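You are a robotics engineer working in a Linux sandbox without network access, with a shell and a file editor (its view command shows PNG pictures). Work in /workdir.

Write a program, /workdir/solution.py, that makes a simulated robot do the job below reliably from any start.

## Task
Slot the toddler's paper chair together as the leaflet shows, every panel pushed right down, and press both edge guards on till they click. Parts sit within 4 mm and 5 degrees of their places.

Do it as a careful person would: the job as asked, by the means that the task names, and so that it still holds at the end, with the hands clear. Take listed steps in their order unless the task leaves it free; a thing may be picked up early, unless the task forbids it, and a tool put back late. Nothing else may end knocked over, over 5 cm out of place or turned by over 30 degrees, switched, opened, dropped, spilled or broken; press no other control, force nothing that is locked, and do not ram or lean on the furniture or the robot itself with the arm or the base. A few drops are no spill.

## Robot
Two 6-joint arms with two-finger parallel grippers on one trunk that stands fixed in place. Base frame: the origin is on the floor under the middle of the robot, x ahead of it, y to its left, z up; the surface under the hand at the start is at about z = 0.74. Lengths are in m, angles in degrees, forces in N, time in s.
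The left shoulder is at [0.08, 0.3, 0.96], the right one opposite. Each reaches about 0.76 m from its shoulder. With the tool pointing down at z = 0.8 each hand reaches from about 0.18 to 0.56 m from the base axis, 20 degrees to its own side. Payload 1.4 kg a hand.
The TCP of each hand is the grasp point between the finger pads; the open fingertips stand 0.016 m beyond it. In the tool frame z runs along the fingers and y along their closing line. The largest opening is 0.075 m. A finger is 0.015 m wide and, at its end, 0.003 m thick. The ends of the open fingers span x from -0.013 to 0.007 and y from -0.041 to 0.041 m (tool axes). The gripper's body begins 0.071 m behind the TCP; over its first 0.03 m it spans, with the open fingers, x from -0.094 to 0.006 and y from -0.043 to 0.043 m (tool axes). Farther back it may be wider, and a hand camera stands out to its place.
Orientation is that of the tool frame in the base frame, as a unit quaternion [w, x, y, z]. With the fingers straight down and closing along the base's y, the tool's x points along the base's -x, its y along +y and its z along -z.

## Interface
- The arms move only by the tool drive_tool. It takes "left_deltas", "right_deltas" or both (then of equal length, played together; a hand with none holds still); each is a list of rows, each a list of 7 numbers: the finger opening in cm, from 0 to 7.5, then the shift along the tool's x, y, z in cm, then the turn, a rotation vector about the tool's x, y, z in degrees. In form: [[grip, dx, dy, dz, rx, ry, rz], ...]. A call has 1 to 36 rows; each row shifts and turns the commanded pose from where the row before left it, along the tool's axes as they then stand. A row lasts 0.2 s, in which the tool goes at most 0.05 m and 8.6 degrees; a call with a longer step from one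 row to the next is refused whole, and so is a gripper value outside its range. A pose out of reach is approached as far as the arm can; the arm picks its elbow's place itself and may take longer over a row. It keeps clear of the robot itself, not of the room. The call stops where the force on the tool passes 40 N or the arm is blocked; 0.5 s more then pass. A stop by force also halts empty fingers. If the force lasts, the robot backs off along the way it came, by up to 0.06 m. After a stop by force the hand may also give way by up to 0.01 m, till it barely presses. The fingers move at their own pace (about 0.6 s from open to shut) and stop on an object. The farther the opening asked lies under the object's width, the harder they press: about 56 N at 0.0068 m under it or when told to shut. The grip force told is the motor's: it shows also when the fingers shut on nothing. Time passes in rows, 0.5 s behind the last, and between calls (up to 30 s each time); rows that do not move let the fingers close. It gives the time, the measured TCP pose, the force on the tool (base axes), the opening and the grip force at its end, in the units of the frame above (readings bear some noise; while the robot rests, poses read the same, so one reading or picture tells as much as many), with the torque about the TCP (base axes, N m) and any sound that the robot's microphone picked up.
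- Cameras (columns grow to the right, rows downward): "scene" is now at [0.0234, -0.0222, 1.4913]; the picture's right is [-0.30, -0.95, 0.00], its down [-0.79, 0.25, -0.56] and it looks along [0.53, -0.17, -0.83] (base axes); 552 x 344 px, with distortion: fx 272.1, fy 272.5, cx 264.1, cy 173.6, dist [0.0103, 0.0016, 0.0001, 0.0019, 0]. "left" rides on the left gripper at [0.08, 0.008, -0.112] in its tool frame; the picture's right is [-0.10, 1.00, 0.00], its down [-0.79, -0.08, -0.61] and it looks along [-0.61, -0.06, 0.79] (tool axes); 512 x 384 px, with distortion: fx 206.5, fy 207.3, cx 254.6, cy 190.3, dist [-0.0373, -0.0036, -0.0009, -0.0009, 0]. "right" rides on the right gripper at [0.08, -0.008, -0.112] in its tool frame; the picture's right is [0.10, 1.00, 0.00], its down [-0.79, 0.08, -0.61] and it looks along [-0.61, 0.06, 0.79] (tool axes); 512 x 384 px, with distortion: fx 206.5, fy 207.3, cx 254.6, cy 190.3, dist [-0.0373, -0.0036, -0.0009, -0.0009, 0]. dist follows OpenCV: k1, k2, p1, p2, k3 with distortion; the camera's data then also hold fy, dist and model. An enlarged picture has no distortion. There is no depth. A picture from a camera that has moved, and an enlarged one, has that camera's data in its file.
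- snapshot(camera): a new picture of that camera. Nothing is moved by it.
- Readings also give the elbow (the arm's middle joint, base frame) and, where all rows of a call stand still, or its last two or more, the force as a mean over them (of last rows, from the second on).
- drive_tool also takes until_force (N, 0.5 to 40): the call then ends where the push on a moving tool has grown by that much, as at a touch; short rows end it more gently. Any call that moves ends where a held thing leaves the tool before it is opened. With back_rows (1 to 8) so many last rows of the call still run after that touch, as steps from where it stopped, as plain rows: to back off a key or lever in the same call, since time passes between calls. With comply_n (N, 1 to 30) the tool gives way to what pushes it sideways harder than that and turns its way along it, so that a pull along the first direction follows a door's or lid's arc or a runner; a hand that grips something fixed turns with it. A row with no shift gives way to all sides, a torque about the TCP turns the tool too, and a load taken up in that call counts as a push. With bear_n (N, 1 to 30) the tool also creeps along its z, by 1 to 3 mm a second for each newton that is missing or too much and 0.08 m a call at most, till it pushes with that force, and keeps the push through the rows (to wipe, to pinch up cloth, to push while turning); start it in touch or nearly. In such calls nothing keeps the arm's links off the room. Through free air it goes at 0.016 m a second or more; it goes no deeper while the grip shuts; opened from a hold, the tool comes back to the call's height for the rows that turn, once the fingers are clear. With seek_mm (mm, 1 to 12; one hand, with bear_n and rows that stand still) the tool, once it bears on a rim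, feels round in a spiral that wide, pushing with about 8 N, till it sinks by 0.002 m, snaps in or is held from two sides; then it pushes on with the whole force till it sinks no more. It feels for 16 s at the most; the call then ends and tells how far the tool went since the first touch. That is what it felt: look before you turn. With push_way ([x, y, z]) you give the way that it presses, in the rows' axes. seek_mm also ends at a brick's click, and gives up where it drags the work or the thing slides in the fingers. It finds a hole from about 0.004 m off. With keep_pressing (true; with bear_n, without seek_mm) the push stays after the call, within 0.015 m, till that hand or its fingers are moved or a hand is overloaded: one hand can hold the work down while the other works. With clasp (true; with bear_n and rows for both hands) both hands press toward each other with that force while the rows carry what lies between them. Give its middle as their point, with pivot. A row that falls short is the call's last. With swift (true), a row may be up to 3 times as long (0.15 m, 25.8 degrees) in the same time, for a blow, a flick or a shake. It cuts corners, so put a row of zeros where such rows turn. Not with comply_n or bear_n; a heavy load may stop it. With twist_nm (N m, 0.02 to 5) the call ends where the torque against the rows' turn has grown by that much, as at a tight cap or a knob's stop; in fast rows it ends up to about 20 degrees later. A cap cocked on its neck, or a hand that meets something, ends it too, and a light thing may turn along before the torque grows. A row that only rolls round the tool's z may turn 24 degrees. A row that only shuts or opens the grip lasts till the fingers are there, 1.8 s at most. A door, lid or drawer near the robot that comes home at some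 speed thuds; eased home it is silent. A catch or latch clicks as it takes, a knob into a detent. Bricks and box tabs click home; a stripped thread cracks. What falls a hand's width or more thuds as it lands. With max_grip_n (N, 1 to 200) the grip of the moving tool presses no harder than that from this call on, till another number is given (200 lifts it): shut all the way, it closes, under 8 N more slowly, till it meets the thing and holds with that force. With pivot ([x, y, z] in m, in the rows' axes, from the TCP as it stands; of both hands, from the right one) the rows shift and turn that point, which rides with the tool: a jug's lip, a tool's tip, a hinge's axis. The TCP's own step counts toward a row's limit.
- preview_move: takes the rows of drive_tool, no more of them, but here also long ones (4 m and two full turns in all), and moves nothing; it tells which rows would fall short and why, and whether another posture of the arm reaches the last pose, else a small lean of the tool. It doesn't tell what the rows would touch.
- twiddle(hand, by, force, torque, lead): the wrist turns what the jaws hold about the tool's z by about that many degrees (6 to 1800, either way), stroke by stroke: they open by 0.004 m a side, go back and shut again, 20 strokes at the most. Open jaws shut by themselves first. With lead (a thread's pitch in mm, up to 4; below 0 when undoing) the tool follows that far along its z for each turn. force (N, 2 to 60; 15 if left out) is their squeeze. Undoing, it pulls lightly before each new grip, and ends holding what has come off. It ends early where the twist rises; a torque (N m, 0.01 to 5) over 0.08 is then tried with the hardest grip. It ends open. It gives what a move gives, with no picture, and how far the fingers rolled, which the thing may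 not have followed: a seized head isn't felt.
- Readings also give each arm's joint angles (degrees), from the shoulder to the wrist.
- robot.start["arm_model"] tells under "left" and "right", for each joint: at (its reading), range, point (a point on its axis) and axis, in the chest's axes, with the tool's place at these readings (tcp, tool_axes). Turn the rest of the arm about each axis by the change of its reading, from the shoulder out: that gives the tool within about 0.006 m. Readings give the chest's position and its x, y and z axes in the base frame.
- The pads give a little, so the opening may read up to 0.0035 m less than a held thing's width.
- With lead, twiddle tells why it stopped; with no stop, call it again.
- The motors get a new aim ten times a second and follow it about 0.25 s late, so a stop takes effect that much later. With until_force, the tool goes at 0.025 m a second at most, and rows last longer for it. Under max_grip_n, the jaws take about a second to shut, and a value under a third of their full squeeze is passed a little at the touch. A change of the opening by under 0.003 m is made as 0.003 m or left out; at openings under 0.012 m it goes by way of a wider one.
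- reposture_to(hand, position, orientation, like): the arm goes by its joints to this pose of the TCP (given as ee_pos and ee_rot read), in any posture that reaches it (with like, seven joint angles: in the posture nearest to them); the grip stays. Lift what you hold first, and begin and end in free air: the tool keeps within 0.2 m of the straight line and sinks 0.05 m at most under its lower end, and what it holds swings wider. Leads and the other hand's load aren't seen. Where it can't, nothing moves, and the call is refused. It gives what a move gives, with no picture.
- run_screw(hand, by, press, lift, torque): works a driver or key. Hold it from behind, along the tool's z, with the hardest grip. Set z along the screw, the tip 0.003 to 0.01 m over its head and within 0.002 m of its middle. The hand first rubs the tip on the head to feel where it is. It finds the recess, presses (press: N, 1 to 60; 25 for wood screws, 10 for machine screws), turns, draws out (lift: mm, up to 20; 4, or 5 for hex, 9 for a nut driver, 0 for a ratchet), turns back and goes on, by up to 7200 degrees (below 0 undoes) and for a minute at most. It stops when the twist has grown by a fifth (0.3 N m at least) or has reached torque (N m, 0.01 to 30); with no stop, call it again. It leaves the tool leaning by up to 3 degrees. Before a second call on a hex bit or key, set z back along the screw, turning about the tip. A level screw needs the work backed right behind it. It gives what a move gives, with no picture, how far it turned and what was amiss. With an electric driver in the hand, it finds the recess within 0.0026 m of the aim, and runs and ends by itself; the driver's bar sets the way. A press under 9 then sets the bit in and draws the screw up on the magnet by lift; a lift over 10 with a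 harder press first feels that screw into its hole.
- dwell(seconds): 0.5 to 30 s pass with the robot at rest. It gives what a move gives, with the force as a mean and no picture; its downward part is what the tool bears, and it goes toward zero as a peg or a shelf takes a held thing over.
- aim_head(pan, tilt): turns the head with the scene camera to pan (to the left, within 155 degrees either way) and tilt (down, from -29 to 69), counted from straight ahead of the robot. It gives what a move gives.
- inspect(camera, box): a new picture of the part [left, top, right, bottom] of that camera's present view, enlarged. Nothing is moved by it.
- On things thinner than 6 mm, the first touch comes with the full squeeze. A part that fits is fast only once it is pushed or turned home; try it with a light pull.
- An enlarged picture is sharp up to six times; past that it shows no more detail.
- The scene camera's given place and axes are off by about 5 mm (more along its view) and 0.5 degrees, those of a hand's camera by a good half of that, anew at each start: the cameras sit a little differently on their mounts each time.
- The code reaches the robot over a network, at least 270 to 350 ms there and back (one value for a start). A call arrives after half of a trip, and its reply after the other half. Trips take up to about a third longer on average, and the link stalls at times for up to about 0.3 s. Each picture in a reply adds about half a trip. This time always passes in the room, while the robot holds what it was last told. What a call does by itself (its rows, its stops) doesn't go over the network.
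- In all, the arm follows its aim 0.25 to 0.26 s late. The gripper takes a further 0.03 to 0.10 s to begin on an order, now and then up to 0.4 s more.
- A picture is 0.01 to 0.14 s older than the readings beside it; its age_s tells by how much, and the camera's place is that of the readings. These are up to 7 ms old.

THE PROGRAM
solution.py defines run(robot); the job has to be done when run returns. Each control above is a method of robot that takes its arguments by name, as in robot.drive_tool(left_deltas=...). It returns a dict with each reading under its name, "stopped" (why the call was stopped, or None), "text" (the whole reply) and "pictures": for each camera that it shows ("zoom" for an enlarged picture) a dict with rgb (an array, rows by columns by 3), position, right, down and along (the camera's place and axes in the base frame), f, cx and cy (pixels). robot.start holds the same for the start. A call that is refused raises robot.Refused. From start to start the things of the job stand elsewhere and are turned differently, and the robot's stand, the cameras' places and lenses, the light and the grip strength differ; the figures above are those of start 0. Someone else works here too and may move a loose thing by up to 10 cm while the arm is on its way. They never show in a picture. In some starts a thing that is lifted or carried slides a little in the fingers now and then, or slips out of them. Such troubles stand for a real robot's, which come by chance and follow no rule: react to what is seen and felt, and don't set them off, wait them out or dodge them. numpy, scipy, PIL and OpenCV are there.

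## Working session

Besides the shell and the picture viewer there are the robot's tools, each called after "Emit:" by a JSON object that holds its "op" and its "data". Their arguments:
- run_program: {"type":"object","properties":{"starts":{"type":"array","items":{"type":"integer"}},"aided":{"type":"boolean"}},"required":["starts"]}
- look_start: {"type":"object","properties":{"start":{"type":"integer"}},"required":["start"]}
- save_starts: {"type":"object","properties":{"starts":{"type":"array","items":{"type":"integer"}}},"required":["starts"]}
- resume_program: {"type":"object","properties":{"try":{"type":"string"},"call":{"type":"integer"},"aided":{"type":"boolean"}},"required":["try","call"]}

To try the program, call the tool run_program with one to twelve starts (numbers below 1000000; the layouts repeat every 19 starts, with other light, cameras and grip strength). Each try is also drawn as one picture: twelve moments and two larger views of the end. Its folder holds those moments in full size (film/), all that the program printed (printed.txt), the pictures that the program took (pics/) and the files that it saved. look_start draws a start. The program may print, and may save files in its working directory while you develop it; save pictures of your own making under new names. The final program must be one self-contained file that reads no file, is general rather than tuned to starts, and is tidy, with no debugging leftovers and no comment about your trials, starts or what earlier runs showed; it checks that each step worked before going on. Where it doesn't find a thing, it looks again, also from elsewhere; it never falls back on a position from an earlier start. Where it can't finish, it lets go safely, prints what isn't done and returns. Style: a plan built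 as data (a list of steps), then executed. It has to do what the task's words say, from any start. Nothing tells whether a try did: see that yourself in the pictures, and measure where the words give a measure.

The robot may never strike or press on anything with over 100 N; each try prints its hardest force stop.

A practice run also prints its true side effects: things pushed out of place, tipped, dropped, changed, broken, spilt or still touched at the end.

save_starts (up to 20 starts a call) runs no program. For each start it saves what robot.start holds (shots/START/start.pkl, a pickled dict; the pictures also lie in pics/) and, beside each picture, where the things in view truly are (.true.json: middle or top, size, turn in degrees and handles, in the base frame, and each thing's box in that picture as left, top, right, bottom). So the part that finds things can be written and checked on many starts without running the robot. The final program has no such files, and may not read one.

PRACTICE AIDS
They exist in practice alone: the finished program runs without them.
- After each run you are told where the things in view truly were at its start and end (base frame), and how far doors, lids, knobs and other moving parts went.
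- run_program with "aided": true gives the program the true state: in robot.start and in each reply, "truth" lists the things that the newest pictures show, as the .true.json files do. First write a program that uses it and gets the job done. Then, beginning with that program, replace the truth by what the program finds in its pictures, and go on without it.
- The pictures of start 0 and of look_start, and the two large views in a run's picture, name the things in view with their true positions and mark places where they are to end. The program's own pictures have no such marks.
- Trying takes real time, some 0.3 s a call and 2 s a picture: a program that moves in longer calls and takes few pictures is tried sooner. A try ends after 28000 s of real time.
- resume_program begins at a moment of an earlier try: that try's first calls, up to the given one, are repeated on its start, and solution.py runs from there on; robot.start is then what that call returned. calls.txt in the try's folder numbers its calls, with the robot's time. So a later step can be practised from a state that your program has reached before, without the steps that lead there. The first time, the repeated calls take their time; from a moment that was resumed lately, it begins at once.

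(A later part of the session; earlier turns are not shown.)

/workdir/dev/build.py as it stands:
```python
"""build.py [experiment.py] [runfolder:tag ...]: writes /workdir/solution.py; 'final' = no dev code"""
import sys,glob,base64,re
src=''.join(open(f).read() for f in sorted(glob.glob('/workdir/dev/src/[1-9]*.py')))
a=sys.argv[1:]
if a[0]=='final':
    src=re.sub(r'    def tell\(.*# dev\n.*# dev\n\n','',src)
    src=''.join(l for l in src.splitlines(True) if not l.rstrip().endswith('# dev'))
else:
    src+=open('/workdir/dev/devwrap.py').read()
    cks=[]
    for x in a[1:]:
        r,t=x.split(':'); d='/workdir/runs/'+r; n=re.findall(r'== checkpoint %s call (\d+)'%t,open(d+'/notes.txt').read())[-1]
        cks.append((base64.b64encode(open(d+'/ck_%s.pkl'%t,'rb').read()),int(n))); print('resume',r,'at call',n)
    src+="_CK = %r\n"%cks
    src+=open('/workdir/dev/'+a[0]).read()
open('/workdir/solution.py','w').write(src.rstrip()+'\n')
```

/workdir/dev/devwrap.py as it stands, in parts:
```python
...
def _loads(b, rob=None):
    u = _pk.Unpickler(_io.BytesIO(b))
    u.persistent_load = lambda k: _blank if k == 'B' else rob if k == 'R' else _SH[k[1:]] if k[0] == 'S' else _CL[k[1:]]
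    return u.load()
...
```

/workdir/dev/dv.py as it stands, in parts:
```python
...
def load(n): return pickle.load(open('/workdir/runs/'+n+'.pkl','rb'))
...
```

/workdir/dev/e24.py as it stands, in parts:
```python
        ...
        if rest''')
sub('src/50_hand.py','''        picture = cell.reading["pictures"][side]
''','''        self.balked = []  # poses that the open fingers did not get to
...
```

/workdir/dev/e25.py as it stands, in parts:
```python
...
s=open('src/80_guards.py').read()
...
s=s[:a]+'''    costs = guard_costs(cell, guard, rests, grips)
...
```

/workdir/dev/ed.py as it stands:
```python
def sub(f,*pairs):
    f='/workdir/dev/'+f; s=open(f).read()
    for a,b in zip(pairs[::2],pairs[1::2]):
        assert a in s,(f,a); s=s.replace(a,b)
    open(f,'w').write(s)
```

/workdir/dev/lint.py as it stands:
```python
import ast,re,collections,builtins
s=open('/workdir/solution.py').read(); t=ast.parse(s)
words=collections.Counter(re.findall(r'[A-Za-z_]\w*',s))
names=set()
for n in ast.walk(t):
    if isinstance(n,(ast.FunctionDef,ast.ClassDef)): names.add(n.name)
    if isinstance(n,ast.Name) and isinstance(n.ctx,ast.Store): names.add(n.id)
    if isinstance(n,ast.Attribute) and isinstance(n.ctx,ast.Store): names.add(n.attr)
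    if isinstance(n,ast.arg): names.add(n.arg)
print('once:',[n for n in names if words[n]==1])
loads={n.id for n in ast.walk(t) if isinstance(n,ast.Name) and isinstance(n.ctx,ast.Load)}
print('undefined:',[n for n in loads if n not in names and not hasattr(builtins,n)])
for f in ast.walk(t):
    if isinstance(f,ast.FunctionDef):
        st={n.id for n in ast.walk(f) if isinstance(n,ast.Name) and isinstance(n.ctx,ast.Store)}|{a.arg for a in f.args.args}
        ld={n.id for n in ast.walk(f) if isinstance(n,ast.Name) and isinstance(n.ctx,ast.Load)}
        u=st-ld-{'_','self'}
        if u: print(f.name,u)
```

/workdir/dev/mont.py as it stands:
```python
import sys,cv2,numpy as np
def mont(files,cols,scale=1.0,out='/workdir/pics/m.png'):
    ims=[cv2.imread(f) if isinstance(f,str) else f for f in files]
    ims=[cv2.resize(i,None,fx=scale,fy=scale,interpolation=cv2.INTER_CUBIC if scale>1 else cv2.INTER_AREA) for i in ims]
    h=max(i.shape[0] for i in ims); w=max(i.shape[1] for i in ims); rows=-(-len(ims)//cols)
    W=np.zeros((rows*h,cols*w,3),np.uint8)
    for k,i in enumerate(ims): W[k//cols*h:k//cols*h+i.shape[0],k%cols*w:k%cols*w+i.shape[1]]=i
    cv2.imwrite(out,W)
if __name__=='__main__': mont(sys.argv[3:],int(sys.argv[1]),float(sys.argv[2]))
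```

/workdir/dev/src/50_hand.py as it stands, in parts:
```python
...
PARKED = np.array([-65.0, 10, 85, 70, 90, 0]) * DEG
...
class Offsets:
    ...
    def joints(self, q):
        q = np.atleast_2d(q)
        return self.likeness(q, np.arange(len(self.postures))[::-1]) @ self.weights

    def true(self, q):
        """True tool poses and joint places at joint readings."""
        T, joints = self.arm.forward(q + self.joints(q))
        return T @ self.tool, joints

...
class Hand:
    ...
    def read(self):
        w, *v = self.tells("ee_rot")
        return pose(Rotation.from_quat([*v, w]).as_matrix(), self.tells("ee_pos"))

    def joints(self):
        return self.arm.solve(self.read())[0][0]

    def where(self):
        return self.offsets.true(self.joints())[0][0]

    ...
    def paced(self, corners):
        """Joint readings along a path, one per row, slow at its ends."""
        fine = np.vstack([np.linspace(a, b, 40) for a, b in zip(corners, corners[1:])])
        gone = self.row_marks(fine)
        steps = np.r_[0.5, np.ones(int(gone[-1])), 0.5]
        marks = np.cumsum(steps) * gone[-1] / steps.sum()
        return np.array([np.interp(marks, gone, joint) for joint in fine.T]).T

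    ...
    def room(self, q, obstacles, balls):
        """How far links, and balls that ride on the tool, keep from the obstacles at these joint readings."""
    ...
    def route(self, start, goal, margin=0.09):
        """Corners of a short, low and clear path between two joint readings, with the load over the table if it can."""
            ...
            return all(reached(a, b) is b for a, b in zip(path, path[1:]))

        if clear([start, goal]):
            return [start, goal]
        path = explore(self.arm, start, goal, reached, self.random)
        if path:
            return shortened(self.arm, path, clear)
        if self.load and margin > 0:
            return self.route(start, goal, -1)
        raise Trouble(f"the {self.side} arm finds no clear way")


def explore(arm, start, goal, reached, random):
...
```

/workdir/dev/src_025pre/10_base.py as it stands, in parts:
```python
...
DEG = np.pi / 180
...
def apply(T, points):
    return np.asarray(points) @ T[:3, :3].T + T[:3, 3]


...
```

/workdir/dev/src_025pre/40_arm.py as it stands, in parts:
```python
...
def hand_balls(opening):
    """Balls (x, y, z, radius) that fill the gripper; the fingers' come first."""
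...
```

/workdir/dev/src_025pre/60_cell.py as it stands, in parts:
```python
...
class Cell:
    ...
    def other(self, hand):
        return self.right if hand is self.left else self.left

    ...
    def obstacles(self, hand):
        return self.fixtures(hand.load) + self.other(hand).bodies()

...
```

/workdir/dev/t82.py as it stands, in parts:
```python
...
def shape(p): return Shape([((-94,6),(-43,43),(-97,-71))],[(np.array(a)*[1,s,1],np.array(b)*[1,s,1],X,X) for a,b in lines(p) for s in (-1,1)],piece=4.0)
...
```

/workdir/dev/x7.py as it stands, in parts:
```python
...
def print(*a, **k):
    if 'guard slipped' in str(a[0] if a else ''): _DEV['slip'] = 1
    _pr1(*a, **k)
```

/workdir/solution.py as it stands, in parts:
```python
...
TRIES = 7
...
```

```bash
cd /workdir/dev; cat > t96.py <<'E'
from sim import *
import dv
cell,h,a,b=dv._loads(open('/tmp/noway_%s.pkl'%sys.argv[1],'rb').read())
print((a/DEG).round(),(b/DEG).round(),h.offsets.true(np.array([a,b]))[0][:,:3,3].round(3), 'span',(np.array(h.arm.span)/DEG).round())
o=cell.other(h); print('other',o.where()[:3,3].round(3),(o.joints()/DEG).round(),o.watching)
balls=hand_balls(h.opening)
if h.load: r=h.load.shape.balls; balls=np.vstack([balls,np.c_[apply(h.hold,r[:,:3]),r[:,3]]])
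obst=cell.obstacles(h)
print('ends',h.room(np.array([a,b]),obst,balls).round(3))
for q in (a,b): print([(x.name,round(h.room(q[None],[x],balls)[0]*1e3)) for x in obst if h.room(q[None],[x],balls)[0]<.04])
for seed in range(4):
    h.random=np.random.default_rng(seed); t0=time.time()
    try: p=h.route(a,b); print(seed,'ok',len(p),round(time.time()-t0,1))
    except Trouble as t: print(seed,t,round(time.time()-t0,1))
for name,(u,v) in dict(toPark=(a,PARKED),fromPark=(PARKED,b)).items():
    t0=time.time()
    try: p=h.route(u,v); print(name,'ok',len(p),round(time.time()-t0,1))
    except Trouble as t: print(name,t,round(time.time()-t0,1))
E
python3 t96.py 12; cat /tmp/a.txt
```

```text
[ 72.  37.  68.  76. 140.  91.] [ 24.  26.  47.  60. 107.  15.] [[ 0.289 -0.076  0.953]
 [ 0.529  0.133  1.138]] span [[-143.  -33.   24.  -83.   17. -113.]
 [ 167.  112.  169.   82.  172.  112.]]
other [ 0.488 -0.037  1.204] [ 20.   2. 100. -11.  42. -57.] [0.132 0.12  0.341]
ends [0.036 0.038]
[('table', 36), ('trunk', 36), ('beyond', 36), ('beyond', 36), ('frame', 36), ('stand', 36), ('rear bar', 36), ('front bar', 36), ('right rib', 36), ('middle rib', 36), ('left rib', 36), ('yellow slat', 36), ('green slat', 36), ('red slat', 36), ('channel', 36), ('channel', 36), ('channel', 36), ('channel', 36), ('guard', 36), ('hand', 36), ('camera', 36), ('link', 36), ('link', 36), ('link', 36), ('link', 36)]
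[('trunk', 38), ('frame', 39)]
0 the left arm finds no clear way 17.5
1 the left arm finds no clear way 18.4
2 the left arm finds no clear way 17.6
3 the left arm finds no clear way 17.7
toPark ok 7 1.4
fromPark ok 2 0.0
0 ['done']
```

```bash
cd /workdir/dev; python3 - <<'E'
from ed import sub
sub('src/50_hand.py',
'''            return self.route(start, goal, -1)
''','''            return self.route(start, goal, -1)
        if start is not PARKED and goal is not PARKED:
            return self.route(start, PARKED) + self.route(PARKED, goal)[1:]
''')
E
cat >> t96.py <<'E'
h.random=np.random.default_rng(0); p=h.route(a,b); P=h.offsets.true(h.paced(p))[0]
print(len(P),'rows; edge',round(cell.edge,3)); print((P@h.hold[:,3])[::4,:3].round(2).tolist()); print(h.room(h.paced(p),obst,balls).min())
E
sed -i 's/for seed in range(4)/for seed in range(0)/' t96.py; python3 t96.py 12 | tail -5 | cut -c1-700; cat /tmp/a.txt
```

```text
toPark ok 7 2.4
fromPark ok 2 0.0
33 rows; edge 0.184
[[0.31, -0.06, 0.95], [0.39, 0.1, 0.97], [0.41, 0.28, 0.98], [0.36, 0.46, 0.99], [0.24, 0.59, 1.0], [0.33, 0.57, 1.03], [0.47, 0.45, 1.07], [0.54, 0.29, 1.1], [0.54, 0.13, 1.13]]
0.030247126927455015
0 ['done']
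3 ['done']
```

```bash
cd /workdir/dev; rm -rf src_025pre; cp -r src src_027; python3 build.py final; python3 lint.py; awk 'length>120' ../solution.py | wc -l; cp ../solution.py /workdir/dev/final_027.py; python3 -c "import runpy;print(callable(runpy.run_path('/workdir/solution.py')['run']))"
```

```text
once: ['run']
undefined: ['Rotation', 'block_diag', 'functools', 'collections', 'refusal', 'trouble', 'itertools', 'cv2', 'contextlib', 'np']
look_at_seat {'place'}
press_down {'place'}
0
True
```

Emit:
{"op": "run_program", "data": {"starts": [191,192,194,196,198,200,203,205]}}

```text
start 191: the program ran to its end; ended at 1263 s after 798 calls; force stops 0; side effects: none; picture: runs/027_start191/film.png
truly, at the start (base frame, m): toddler chair frame middle [0.572, -0.097, 0.912], turned -111.0 degrees; slotted cross bar middle [0.54, 0.154, 0.794], turned -3.0 degrees; slotted cross bar middle [0.538, 0.12, 0.794], turned -3.0 degrees; seat rib middle [0.586, 0.254, 0.784], turned -3.0 degrees; seat rib middle [0.584, 0.22, 0.784], turned -3.0 degrees; seat rib middle [0.582, 0.186, 0.784], turned -3.0 degrees; back slat middle [0.55, 0.324, 0.775], turned -3.0 degrees; back slat middle [0.548, 0.29, 0.775], turned -3.0 degrees; back slat middle [0.552, 0.358, 0.775], turned -3.0 degrees; seat channel middle [0.548, -0.308, 0.771], turned 2.0 degrees; seat channel middle [0.564, -0.415, 0.775], turned -1.0 degrees; seat channel middle [0.563, -0.487, 0.775], turned -1.0 degrees; seat channel middle [0.562, -0.559, 0.775], turned -1.0 degrees; edge guard middle [0.426, 0.259, 0.757], turned -93.0 degrees; edge guard middle [0.423, 0.211, 0.757], turned -93.0 degrees; panel stand middle [0.545, 0.239, 0.752], turned -93.0 degrees
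truly, at the end (base frame, m): toddler chair frame middle [0.452, -0.079, 0.912], turned -89.0 degrees; seat rib middle [0.417, -0.019, 0.859], turned 1.0 degrees; seat rib middle [0.418, -0.079, 0.859], turned 1.0 degrees; seat rib middle [0.419, -0.139, 0.859], turned 1.0 degrees; back slat middle [0.534, -0.078, 0.936], turned -89.0 degrees; back slat middle [0.556, -0.078, 0.99], turned -89.0 degrees; back slat middle [0.579, -0.077, 1.044], turned -89.0 degrees; seat channel middle [0.342, -0.081, 0.874], turned 91.0 degrees; seat channel middle [0.394, -0.08, 0.874], turned 91.0 degrees; seat channel middle [0.443, -0.079, 0.874], turned 91.0 degrees; seat channel middle [0.494, -0.078, 0.874], turned 91.0 degrees; edge guard middle [0.581, 0.043, 1.081], turned -90.0 degrees; edge guard middle [0.585, -0.197, 1.081], turned -89.0 degrees
The chair is slotted together and both guards have clicked on.

start 192: the program ran to its end; ended at 1055 s after 666 calls; force stops 0; side effects: none; picture: runs/027_start192/film.png
truly, at the start (base frame, m): toddler chair frame middle [0.413, -0.021, 0.912], turned -81.0 degrees; slotted cross bar middle [0.389, 0.244, 0.794], turned -10.0 degrees; slotted cross bar middle [0.384, 0.21, 0.794], turned -10.0 degrees; seat rib middle [0.446, 0.337, 0.784], turned -10.0 degrees; seat rib middle [0.441, 0.304, 0.784], turned -10.0 degrees; seat rib middle [0.435, 0.27, 0.784], turned -10.0 degrees; back slat middle [0.419, 0.411, 0.775], turned -10.0 degrees; back slat middle [0.413, 0.377, 0.775], turned -10.0 degrees; back slat middle [0.425, 0.444, 0.775], turned -10.0 degrees; seat channel middle [0.4, -0.22, 0.775], turned -1.0 degrees; seat channel middle [0.399, -0.292, 0.775], turned -1.0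 degrees; seat channel middle [0.398, -0.364, 0.775], turned -1.0 degrees; seat channel middle [0.398, -0.453, 0.775], turned 177.0 degrees; edge guard middle [0.288, 0.361, 0.757], turned -100.0 degrees; edge guard middle [0.271, 0.298, 0.755], turned -99.0 degrees; panel stand middle [0.404, 0.327, 0.752], turned -100.0 degrees
truly, at the end (base frame, m): toddler chair frame middle [0.411, -0.022, 0.912], turned -82.0 degrees; seat rib middle [0.37, 0.033, 0.859], turned 8.0 degrees; seat rib middle [0.378, -0.027, 0.859], turned 8.0 degrees; seat rib middle [0.386, -0.086, 0.859], turned 8.0 degrees; back slat middle [0.493, -0.011, 0.936], turned -82.0 degrees; back slat middle [0.515, -0.008, 0.99], turned -82.0 degrees; back slat middle [0.536, -0.005, 1.044], turned -82.0 degrees; seat channel middle [0.304, -0.037, 0.874], turned 98.0 degrees; seat channel middle [0.353, -0.03, 0.874], turned 98.0 degrees; seat channel middle [0.403, -0.023, 0.874], turned 98.0 degrees; seat channel middle [0.451, -0.016, 0.874], turned -82.0 degrees; edge guard middle [0.525, 0.115, 1.081], turned 97.0 degrees; edge guard middle [0.558, -0.123, 1.081], turned 97.0 degrees; orange t-shirt middle [0.521, 0.718, 0.776], its own corners (two of the hem, then the upper outer ends) [[0.525, 0.639, 0.745], [0.517, 0.711, 0.745], [0.619, 0.767, 0.745], [0.444, 0.663, 0.745]], the middle of its top edge [0.543, 0.802, 0.749], 20% lying open; garment tub middle [0.53, 0.715, 0.782], turned 0.0 degrees; seat board middle [0.398, -0.328, 0.744], turned -91.0 degrees
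guard: the guard slipped out of the left hand
The chair is slotted together and both guards have clicked on.

start 194: the program ran to its end; ended at 1049 s after 737 calls; force stops 0; side effects: none; picture: runs/027_start194/film.png
truly, at the start (base frame, m): toddler chair frame middle [0.441, -0.021, 0.912], turned -97.0 degrees; slotted cross bar middle [0.418, 0.231, 0.794], turned 10.0 degrees; slotted cross bar middle [0.424, 0.197, 0.794], turned 10.0 degrees; seat rib middle [0.44, 0.338, 0.784], turned 10.0 degrees; seat rib middle [0.446, 0.304, 0.784], turned 10.0 degrees; seat rib middle [0.452, 0.271, 0.784], turned 10.0 degrees; back slat middle [0.389, 0.398, 0.775], turned 10.0 degrees; back slat middle [0.395, 0.365, 0.775], turned 10.0 degrees; back slat middle [0.383, 0.431, 0.775], turned 10.0 degrees; seat channel middle [0.416, -0.232, 0.775], turned -9.0 degrees; seat channel middle [0.405, -0.303, 0.775], turned -9.0 degrees; seat channel middle [0.343, -0.363, 0.775], turned -8.0 degrees; seat channel middle [0.396, -0.486, 0.771], turned 172.0 degrees; edge guard middle [0.283, 0.306, 0.757], turned -80.0 degrees; edge guard middle [0.28, 0.255, 0.755], turned 122.0 degrees; panel stand middle [0.403, 0.314, 0.752], turned -80.0 degrees
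truly, at the end (base frame, m): toddler chair frame middle [0.448, -0.02, 0.912], turned -86.0 degrees; seat rib middle [0.41, 0.037, 0.859], turned 4.0 degrees; seat rib middle [0.414, -0.022, 0.859], turned 4.0 degrees; seat rib middle [0.418, -0.082, 0.859], turned 4.0 degrees; back slat middle [0.53, -0.014, 0.936], turned -86.0 degrees; back slat middle [0.552, -0.013, 0.99], turned -86.0 degrees; back slat middle [0.574, -0.011, 1.044], turned -86.0 degrees; seat channel middle [0.34, -0.028, 0.874], turned 94.0 degrees; seat channel middle [0.388, -0.024, 0.874], turned 94.0 degrees; seat channel middle [0.439, -0.021, 0.874], turned 93.0 degrees; seat channel middle [0.488, -0.017, 0.874], turned -86.0 degrees; edge guard middle [0.571, 0.108, 1.081], turned 93.0 degrees; edge guard middle [0.587, -0.131, 1.081], turned 94.0 degrees; seat board middle [0.399, -0.339, 0.744], turned -99.0 degrees; orange t-shirt middle [0.521, 0.718, 0.776], its own corners (two of the hem, then the upper outer ends) [[0.525, 0.639, 0.745], [0.517, 0.711, 0.745], [0.619, 0.767, 0.745], [0.444, 0.663, 0.745]], the middle of its top edge [0.543, 0.802, 0.749], 20% lying open; garment tub middle [0.53, 0.715, 0.782], turned 0.0 degrees
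The chair is slotted together and both guards have clicked on.

start 196: the program ran to its end; ended at 1078 s after 761 calls; force stops 0; side effects: none; picture: runs/027_start196/film.png
truly, at the start (base frame, m): toddler chair frame middle [0.471, 0.028, 0.912], turned -87.0 degrees; slotted cross bar middle [0.447, 0.246, 0.794], turned 5.0 degrees; slotted cross bar middle [0.45, 0.212, 0.794], turned 5.0 degrees; seat rib middle [0.477, 0.351, 0.784], turned 5.0 degrees; seat rib middle [0.481, 0.317, 0.784], turned 5.0 degrees; seat rib middle [0.484, 0.283, 0.784], turned 5.0 degrees; back slat middle [0.431, 0.415, 0.775], turned 5.0 degrees; back slat middle [0.435, 0.381, 0.775], turned 5.0 degrees; back slat middle [0.428, 0.449, 0.775], turned 5.0 degrees; seat channel middle [0.41, -0.177, 0.771], turned 176.0 degrees; seat channel middle [0.456, -0.295, 0.775], turned -4.0 degrees; seat channel middle [0.451, -0.367, 0.775], turned -4.0 degrees; seat channel middle [0.446, -0.439, 0.775], turned -4.0 degrees; edge guard middle [0.319, 0.333, 0.757], turned -85.0 degrees; edge guard middle [0.323, 0.285, 0.757], turned -85.0 degrees; panel stand middle [0.439, 0.331, 0.752], turned -85.0 degrees
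truly, at the end (base frame, m): toddler chair frame middle [0.436, 0.029, 0.912], turned -87.0 degrees; seat rib middle [0.399, 0.087, 0.859], turned 3.0 degrees; seat rib middle [0.402, 0.028, 0.859], turned 3.0 degrees; seat rib middle [0.406, -0.032, 0.859], turned 3.0 degrees; back slat middle [0.519, 0.033, 0.936], turned -87.0 degrees; back slat middle [0.541, 0.034, 0.99], turned -87.0 degrees; back slat middle [0.562, 0.036, 1.044], turned -87.0 degrees; seat channel middle [0.327, 0.023, 0.874], turned -87.0 degrees; seat channel middle [0.377, 0.026, 0.874], turned 93.0 degrees; seat channel middle [0.427, 0.029, 0.874], turned 93.0 degrees; seat channel middle [0.477, 0.032, 0.874], turned 93.0 degrees; edge guard middle [0.561, 0.156, 1.081], turned 93.0 degrees; edge guard middle [0.574, -0.084, 1.081], turned 94.0 degrees
The chair is slotted together and both guards have clicked on.

start 198: the program ran to its end; ended at 1063 s after 725 calls; force stops 0; side effects: none; picture: runs/027_start198/film.png
truly, at the start (base frame, m): toddler chair frame middle [0.421, 0.05, 0.912], turned -86.0 degrees; slotted cross bar middle [0.384, 0.282, 0.794], turned 2.0 degrees; slotted cross bar middle [0.385, 0.248, 0.794], turned 2.0 degrees; seat rib middle [0.419, 0.386, 0.784], turned 2.0 degrees; seat rib middle [0.421, 0.352, 0.784], turned 2.0 degrees; seat rib middle [0.422, 0.318, 0.784], turned 2.0 degrees; back slat middle [0.376, 0.452, 0.775], turned 2.0 degrees; back slat middle [0.378, 0.418, 0.775], turned 2.0 degrees; back slat middle [0.375, 0.486, 0.775], turned 2.0 degrees; seat channel middle [0.391, -0.141, 0.775], turned 3.0 degrees; seat channel middle [0.395, -0.213, 0.775], turned 3.0 degrees; seat channel middle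 [0.399, -0.285, 0.775], turned 3.0 degrees; seat channel middle [0.403, -0.357, 0.775], turned 3.0 degrees; edge guard middle [0.26, 0.375, 0.757], turned -88.0 degrees; edge guard middle [0.262, 0.327, 0.757], turned -88.0 degrees; seat board middle [0.397, -0.249, 0.744], turned -87.0 degrees
truly, at the end (base frame, m): toddler chair frame middle [0.418, 0.048, 0.912], turned -86.0 degrees; seat rib middle [0.38, 0.105, 0.859], turned 4.0 degrees; seat rib middle [0.384, 0.045, 0.859], turned 4.0 degrees; seat rib middle [0.389, -0.015, 0.859], turned 4.0 degrees; back slat middle [0.501, 0.055, 0.936], turned -85.0 degrees; back slat middle [0.522, 0.056, 0.99], turned -86.0 degrees; back slat middle [0.544, 0.057, 1.044], turned -86.0 degrees; seat channel middle [0.309, 0.04, 0.874], turned 94.0 degrees; seat channel middle [0.36, 0.043, 0.874], turned 94.0 degrees; seat channel middle [0.409, 0.048, 0.874], turned 94.0 degrees; seat channel middle [0.459, 0.051, 0.874], turned 94.0 degrees; edge guard middle [0.54, 0.177, 1.081], turned -85.0 degrees; edge guard middle [0.558, -0.062, 1.081], turned -85.0 degrees; panel stand middle [0.38, 0.367, 0.752], turned -88.0 degrees; orange t-shirt middle [0.521, 0.768, 0.776], its own corners (two of the hem, then the upper outer ends) [[0.525, 0.689, 0.745], [0.517, 0.761, 0.745], [0.619, 0.817, 0.745], [0.444, 0.713, 0.745]], the middle of its top edge [0.543, 0.852, 0.749], 20% lying open; garment tub middle [0.53, 0.765, 0.782], turned 0.0 degrees
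channel: the frame is not where it was
The chair is slotted together and both guards have clicked on.

start 200: the program ran to its end; ended at 1020 s after 703 calls; force stops 0; side effects: none; picture: runs/027_start200/film.png
truly, at the start (base frame, m): toddler chair frame middle [0.428, -0.059, 0.912], turned -88.0 degrees; slotted cross bar middle [0.374, 0.181, 0.794], turned -8.0 degrees; slotted cross bar middle [0.369, 0.147, 0.794], turned -8.0 degrees; seat rib middle [0.428, 0.276, 0.784], turned -8.0 degrees; seat rib middle [0.423, 0.242, 0.784], turned -8.0 degrees; seat rib middle [0.419, 0.209, 0.784], turned -8.0 degrees; back slat middle [0.398, 0.349, 0.775], turned -8.0 degrees; back slat middle [0.393, 0.315, 0.775], turned -8.0 degrees; back slat middle [0.403, 0.383, 0.775], turned -8.0 degrees; seat channel middle [0.403, -0.249, 0.775], turned 3.0 degrees; seat channel middle [0.408, -0.321, 0.775], turned 3.0 degrees; seat channel middle [0.412, -0.393, 0.775], turned 3.0 degrees; seat channel middle [0.417, -0.464, 0.775], turned 3.0 degrees; edge guard middle [0.233, 0.283, 0.755], turned 169.0 degrees; edge guard middle [0.262, 0.247, 0.757], turned -98.0 degrees; panel stand middle [0.386, 0.265, 0.752], turned -98.0 degrees
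truly, at the end (base frame, m): toddler chair frame middle [0.402, -0.037, 0.912], turned -88.0 degrees; slotted cross bar middle [0.294, -0.041, 0.849], turned -88.0 degrees; seat rib middle [0.366, 0.021, 0.859], turned 2.0 degrees; seat rib middle [0.368, -0.039, 0.859], turned 2.0 degrees; seat rib middle [0.37, -0.098, 0.859], turned 2.0 degrees; back slat middle [0.485, -0.035, 0.936], turned -88.0 degrees; back slat middle [0.507, -0.034, 0.99], turned -88.0 degrees; back slat middle [0.53, -0.034, 1.044], turned -88.0 degrees; seat channel middle [0.294, -0.041, 0.874], turned 92.0 degrees; seat channel middle [0.344, -0.039, 0.874], turned 92.0 degrees; seat channel middle [0.393, -0.037, 0.874], turned 92.0 degrees; seat channel middle [0.443, -0.036, 0.874], turned 92.0 degrees; edge guard middle [0.529, 0.087, 1.081], turned 93.0 degrees; edge guard middle [0.538, -0.152, 1.081], turned -87.0 degrees; orange t-shirt middle [0.521, 0.668, 0.776], its own corners (two of the hem, then the upper outer ends) [[0.525, 0.589, 0.745], [0.517, 0.661, 0.745], [0.619, 0.717, 0.745], [0.444, 0.613, 0.745]], the middle of its top edge [0.543, 0.752, 0.749], 20% lying open; garment tub middle [0.53, 0.665, 0.782], turned 0.0 degrees
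The chair is slotted together and both guards have clicked on.

start 203: the program ran to its end; ended at 1110 s after 694 calls; force stops 0; side effects: none; picture: runs/027_start203/film.png
truly, at the start (base frame, m): toddler chair frame middle [0.48, 0.081, 0.912], turned -99.0 degrees; slotted cross bar middle [0.501, 0.329, 0.794], turned -6.0 degrees; slotted cross bar middle [0.497, 0.295, 0.794], turned -6.0 degrees; seat rib middle [0.551, 0.426, 0.784], turned -6.0 degrees; seat rib middle [0.548, 0.392, 0.784], turned -6.0 degrees; seat rib middle [0.544, 0.359, 0.784], turned -6.0 degrees; back slat middle [0.519, 0.498, 0.775], turned -6.0 degrees; back slat middle [0.515, 0.464, 0.775], turned -6.0 degrees; back slat middle [0.523, 0.532, 0.775], turned -6.0 degrees; seat channel middle [0.504, -0.143, 0.775], turned -6.0 degrees; seat channel middle [0.496, -0.215, 0.775], turned -6.0 degrees; seat channel middle [0.489, -0.286, 0.775], turned -6.0 degrees; seat channel middle [0.452, -0.359, 0.775], turned -8.0 degrees; edge guard middle [0.392, 0.44, 0.757], turned -96.0 degrees; edge guard middle [0.361, 0.391, 0.755], turned 119.0 degrees; seat board middle [0.492, -0.25, 0.744], turned -96.0 degrees
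truly, at the end (base frame, m): toddler chair frame middle [0.414, 0.09, 0.912], turned -94.0 degrees; seat rib middle [0.386, 0.151, 0.859], turned -4.0 degrees; seat rib middle [0.381, 0.092, 0.859], turned -4.0 degrees; seat rib middle [0.377, 0.032, 0.859], turned -4.0 degrees; back slat middle [0.497, 0.084, 0.936], turned -94.0 degrees; back slat middle [0.519, 0.082, 0.99], turned -94.0 degrees; back slat middle [0.541, 0.081, 1.044], turned -94.0 degrees; seat channel middle [0.306, 0.097, 0.874], turned 86.0 degrees; seat channel middle [0.356, 0.093, 0.874], turned 86.0 degrees; seat channel middle [0.406, 0.09, 0.874], turned 86.0 degrees; seat channel middle [0.456, 0.087, 0.874], turned 86.0 degrees; edge guard middle [0.553, 0.2, 1.081], turned -93.0 degrees; edge guard middle [0.536, -0.039, 1.081], turned 86.0 degrees
The chair is slotted together and both guards have clicked on.

start 205: the program ran to its end; ended at 1163 s after 782 calls; force stops 0; side effects: none; picture: runs/027_start205/film.png
truly, at the start (base frame, m): toddler chair frame middle [0.475, -0.088, 0.912], turned -97.0 degrees; slotted cross bar middle [0.461, 0.136, 0.794], turned 2.0 degrees; slotted cross bar middle [0.463, 0.102, 0.794], turned 2.0 degrees; seat rib middle [0.497, 0.24, 0.784], turned 2.0 degrees; seat rib middle [0.498, 0.206, 0.784], turned 2.0 degrees; seat rib middle [0.5, 0.172, 0.784], turned 2.0 degrees; back slat middle [0.454, 0.306, 0.775], turned 2.0 degrees; back slat middle [0.456, 0.272, 0.775], turned 2.0 degrees; back slat middle [0.453, 0.34, 0.775], turned 2.0 degrees; seat channel middle [0.44, -0.33, 0.775], turned 6.0 degrees; seat channel middle [0.448, -0.401, 0.775], turned 6.0 degrees; seat channel middle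 [0.456, -0.473, 0.775], turned 6.0 degrees; seat channel middle [0.47, -0.566, 0.775], turned 19.0 degrees; edge guard middle [0.337, 0.229, 0.757], turned -88.0 degrees; edge guard middle [0.339, 0.181, 0.757], turned -88.0 degrees; panel stand middle [0.458, 0.221, 0.752], turned -88.0 degrees
truly, at the end (base frame, m): toddler chair frame middle [0.405, -0.082, 0.912], turned -86.0 degrees; seat rib middle [0.367, -0.025, 0.859], turned 4.0 degrees; seat rib middle [0.372, -0.085, 0.859], turned 4.0 degrees; seat rib middle [0.376, -0.144, 0.859], turned 4.0 degrees; back slat middle [0.488, -0.077, 0.936], turned -86.0 degrees; back slat middle [0.509, -0.075, 0.99], turned -86.0 degrees; back slat middle [0.531, -0.074, 1.044], turned -86.0 degrees; seat channel middle [0.297, -0.09, 0.874], turned 94.0 degrees; seat channel middle [0.347, -0.086, 0.874], turned 94.0 degrees; seat channel middle [0.396, -0.083, 0.874], turned 94.0 degrees; seat channel middle [0.446, -0.08, 0.874], turned 94.0 degrees; edge guard middle [0.527, 0.047, 1.081], turned 93.0 degrees; edge guard middle [0.544, -0.192, 1.081], turned 94.0 degrees; seat board middle [0.452, -0.437, 0.744], turned -84.0 degrees; orange t-shirt middle [0.571, 0.618, 0.776], its own corners (two of the hem, then the upper outer ends) [[0.575, 0.539, 0.745], [0.567, 0.611, 0.745], [0.669, 0.667, 0.745], [0.494, 0.563, 0.745]], the middle of its top edge [0.593, 0.702, 0.749], 20% lying open
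The chair is slotted together and both guards have clicked on.
```

```bash
cd /workdir; ls runs/027_start191 runs/027_start191/film
cat > dev/chk.py <<'E'
import numpy as np,sys
# frame x y yaw | ribs | slats | channels | guards, each x y z yaw (true end lists)
D={191:"0.452 -0.079 -89|.417 -.019 .859 1;.418 -.079 .859 1;.419 -.139 .859 1;.534 -.078 .936 -89;.556 -.078 .99 -89;.579 -.077 1.044 -89;.342 -.081 .874 91;.394 -.08 .874 91;.443 -.079 .874 91;.494 -.078 .874 91;.581 .043 1.081 -90;.585 -.197 1.081 -89",
192:".411 -.022 -82|.37 .033 .859 8;.378 -.027 .859 8;.386 -.086 .859 8;.493 -.011 .936 -82;.515 -.008 .99 -82;.536 -.005 1.044 -82;.304 -.037 .874 98;.353 -.03 .874 98;.403 -.023 .874 98;.451 -.016 .874 -82;.525 .115 1.081 97;.558 -.123 1.081 97",
194:".448 -.02 -86|.41 .037 .859 4;.414 -.022 .859 4;.418 -.082 .859 4;.53 -.014 .936 -86;.552 -.013 .99 -86;.574 -.011 1.044 -86;.34 -.028 .874 94;.388 -.024 .874 94;.439 -.021 .874 93;.488 -.017 .874 -86;.571 .108 1.081 93;.587 -.131 1.081 94",
196:".436 .029 -87|.399 .087 .859 3;.402 .028 .859 3;.406 -.032 .859 3;.519 .033 .936 -87;.541 .034 .99 -87;.562 .036 1.044 -87;.327 .023 .874 -87;.377 .026 .874 93;.427 .029 .874 93;.477 .032 .874 93;.561 .156 1.081 93;.574 -.084 1.081 94",
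198:".418 .048 -86|.38 .105 .859 4;.384 .045 .859 4;.389 -.015 .859 4;.501 .055 .936 -85;.522 .056 .99 -86;.544 .057 1.044 -86;.309 .04 .874 94;.36 .043 .874 94;.409 .048 .874 94;.459 .051 .874 94;.54 .177 1.081 -85;.558 -.062 1.081 -85",
200:".402 -.037 -88|.294 -.041 .849 -88;.366 .021 .859 2;.368 -.039 .859 2;.37 -.098 .859 2;.485 -.035 .936 -88;.507 -.034 .99 -88;.53 -.034 1.044 -88;.294 -.041 .874 92;.344 -.039 .874 92;.393 -.037 .874 92;.443 -.036 .874 92;.529 .087 1.081 93;.538 -.152 1.081 -87",
203:".414 .09 -94|.386 .151 .859 -4;.381 .092 .859 -4;.377 .032 .859 -4;.497 .084 .936 -94;.519 .082 .99 -94;.541 .081 1.044 -94;.306 .097 .874 86;.356 .093 .874 86;.406 .09 .874 86;.456 .087 .874 86;.553 .2 1.081 -93;.536 -.039 1.081 86",
205:".405 -.082 -86|.367 -.025 .859 4;.372 -.085 .859 4;.376 -.144 .859 4;.488 -.077 .936 -86;.509 -.075 .99 -86;.531 -.074 1.044 -86;.297 -.09 .874 94;.347 -.086 .874 94;.396 -.083 .874 94;.446 -.08 .874 94;.527 .047 1.081 93;.544 -.192 1.081 94"}
exec(open('/workdir/dev/chk_more.py').read())
P=np.array([(-108.5,0,109),(41.5,0,109)]+[(-33.5,y,119) for y in(-60,0,60)]+[(x,0,133.5) for x in(-108.5,-58.5,-8.5,41.5)]+[(83.5,0,196),(105.5,0,250),(127.5,0,304),(131.5,120,340.5),(131.5,-120,340.5)])
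for n,s in D.items():
    f,r=s.split('|'); fx,fy,yaw=map(float,f.split()); a=np.radians(yaw+90); R=np.array([[np.cos(a),-np.sin(a),0],[np.sin(a),np.cos(a),0],[0,0,1]])
    r=np.array([list(map(float,t.split())) for t in r.split(';')]); p=(r[:,:3]-[fx,fy,.74])@R*1e3
    d=np.linalg.norm(p[:,None]-P,axis=2); print(n,'parts',len(set(d.argmin(1))),'worst mm %.1f'%d.min(1).max(),'worst deg',abs((r[:,3]-yaw+45)%90-45).max())
E
echo > dev/chk_more.py; python3 dev/chk.py
cd dev; python3 - <<'E'
import cv2
from mont import mont
mont([cv2.imread('/workdir/runs/027_start%d/film.png'%n)[400:600,960:1280].repeat(1,0) if 0 else cv2.resize(cv2.imread(sorted(__import__('glob').glob('/workdir/runs/027_start%d/pics/*_scene.png'%n))[-1]),None,fx=.85,fy=.85) for n in (191,192,194,196,198,200,203,205)],3)
E
```

```text
runs/027_start191:
calls.txt
film
film.png
pics
printed.txt
solution.py

runs/027_start191/film:
00_0s.png
01_61s.png
02_103s.png
03_146s.png
04_213s.png
05_294s.png
06_465s.png
07_641s.png
08_836s.png
09_978s.png
10_1145s.png
11_1263s.png
191 parts 12 worst mm 1.7 worst deg 1.0
192 parts 12 worst mm 1.5 worst deg 1.0
194 parts 12 worst mm 1.7 worst deg 1.0
196 parts 12 worst mm 1.4 worst deg 1.0
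198 parts 12 worst mm 1.4 worst deg 1.0
200 parts 13 worst mm 1.6 worst deg 1.0
203 parts 12 worst mm 1.7 worst deg 1.0
205 parts 12 worst mm 1.5 worst deg 1.0
```

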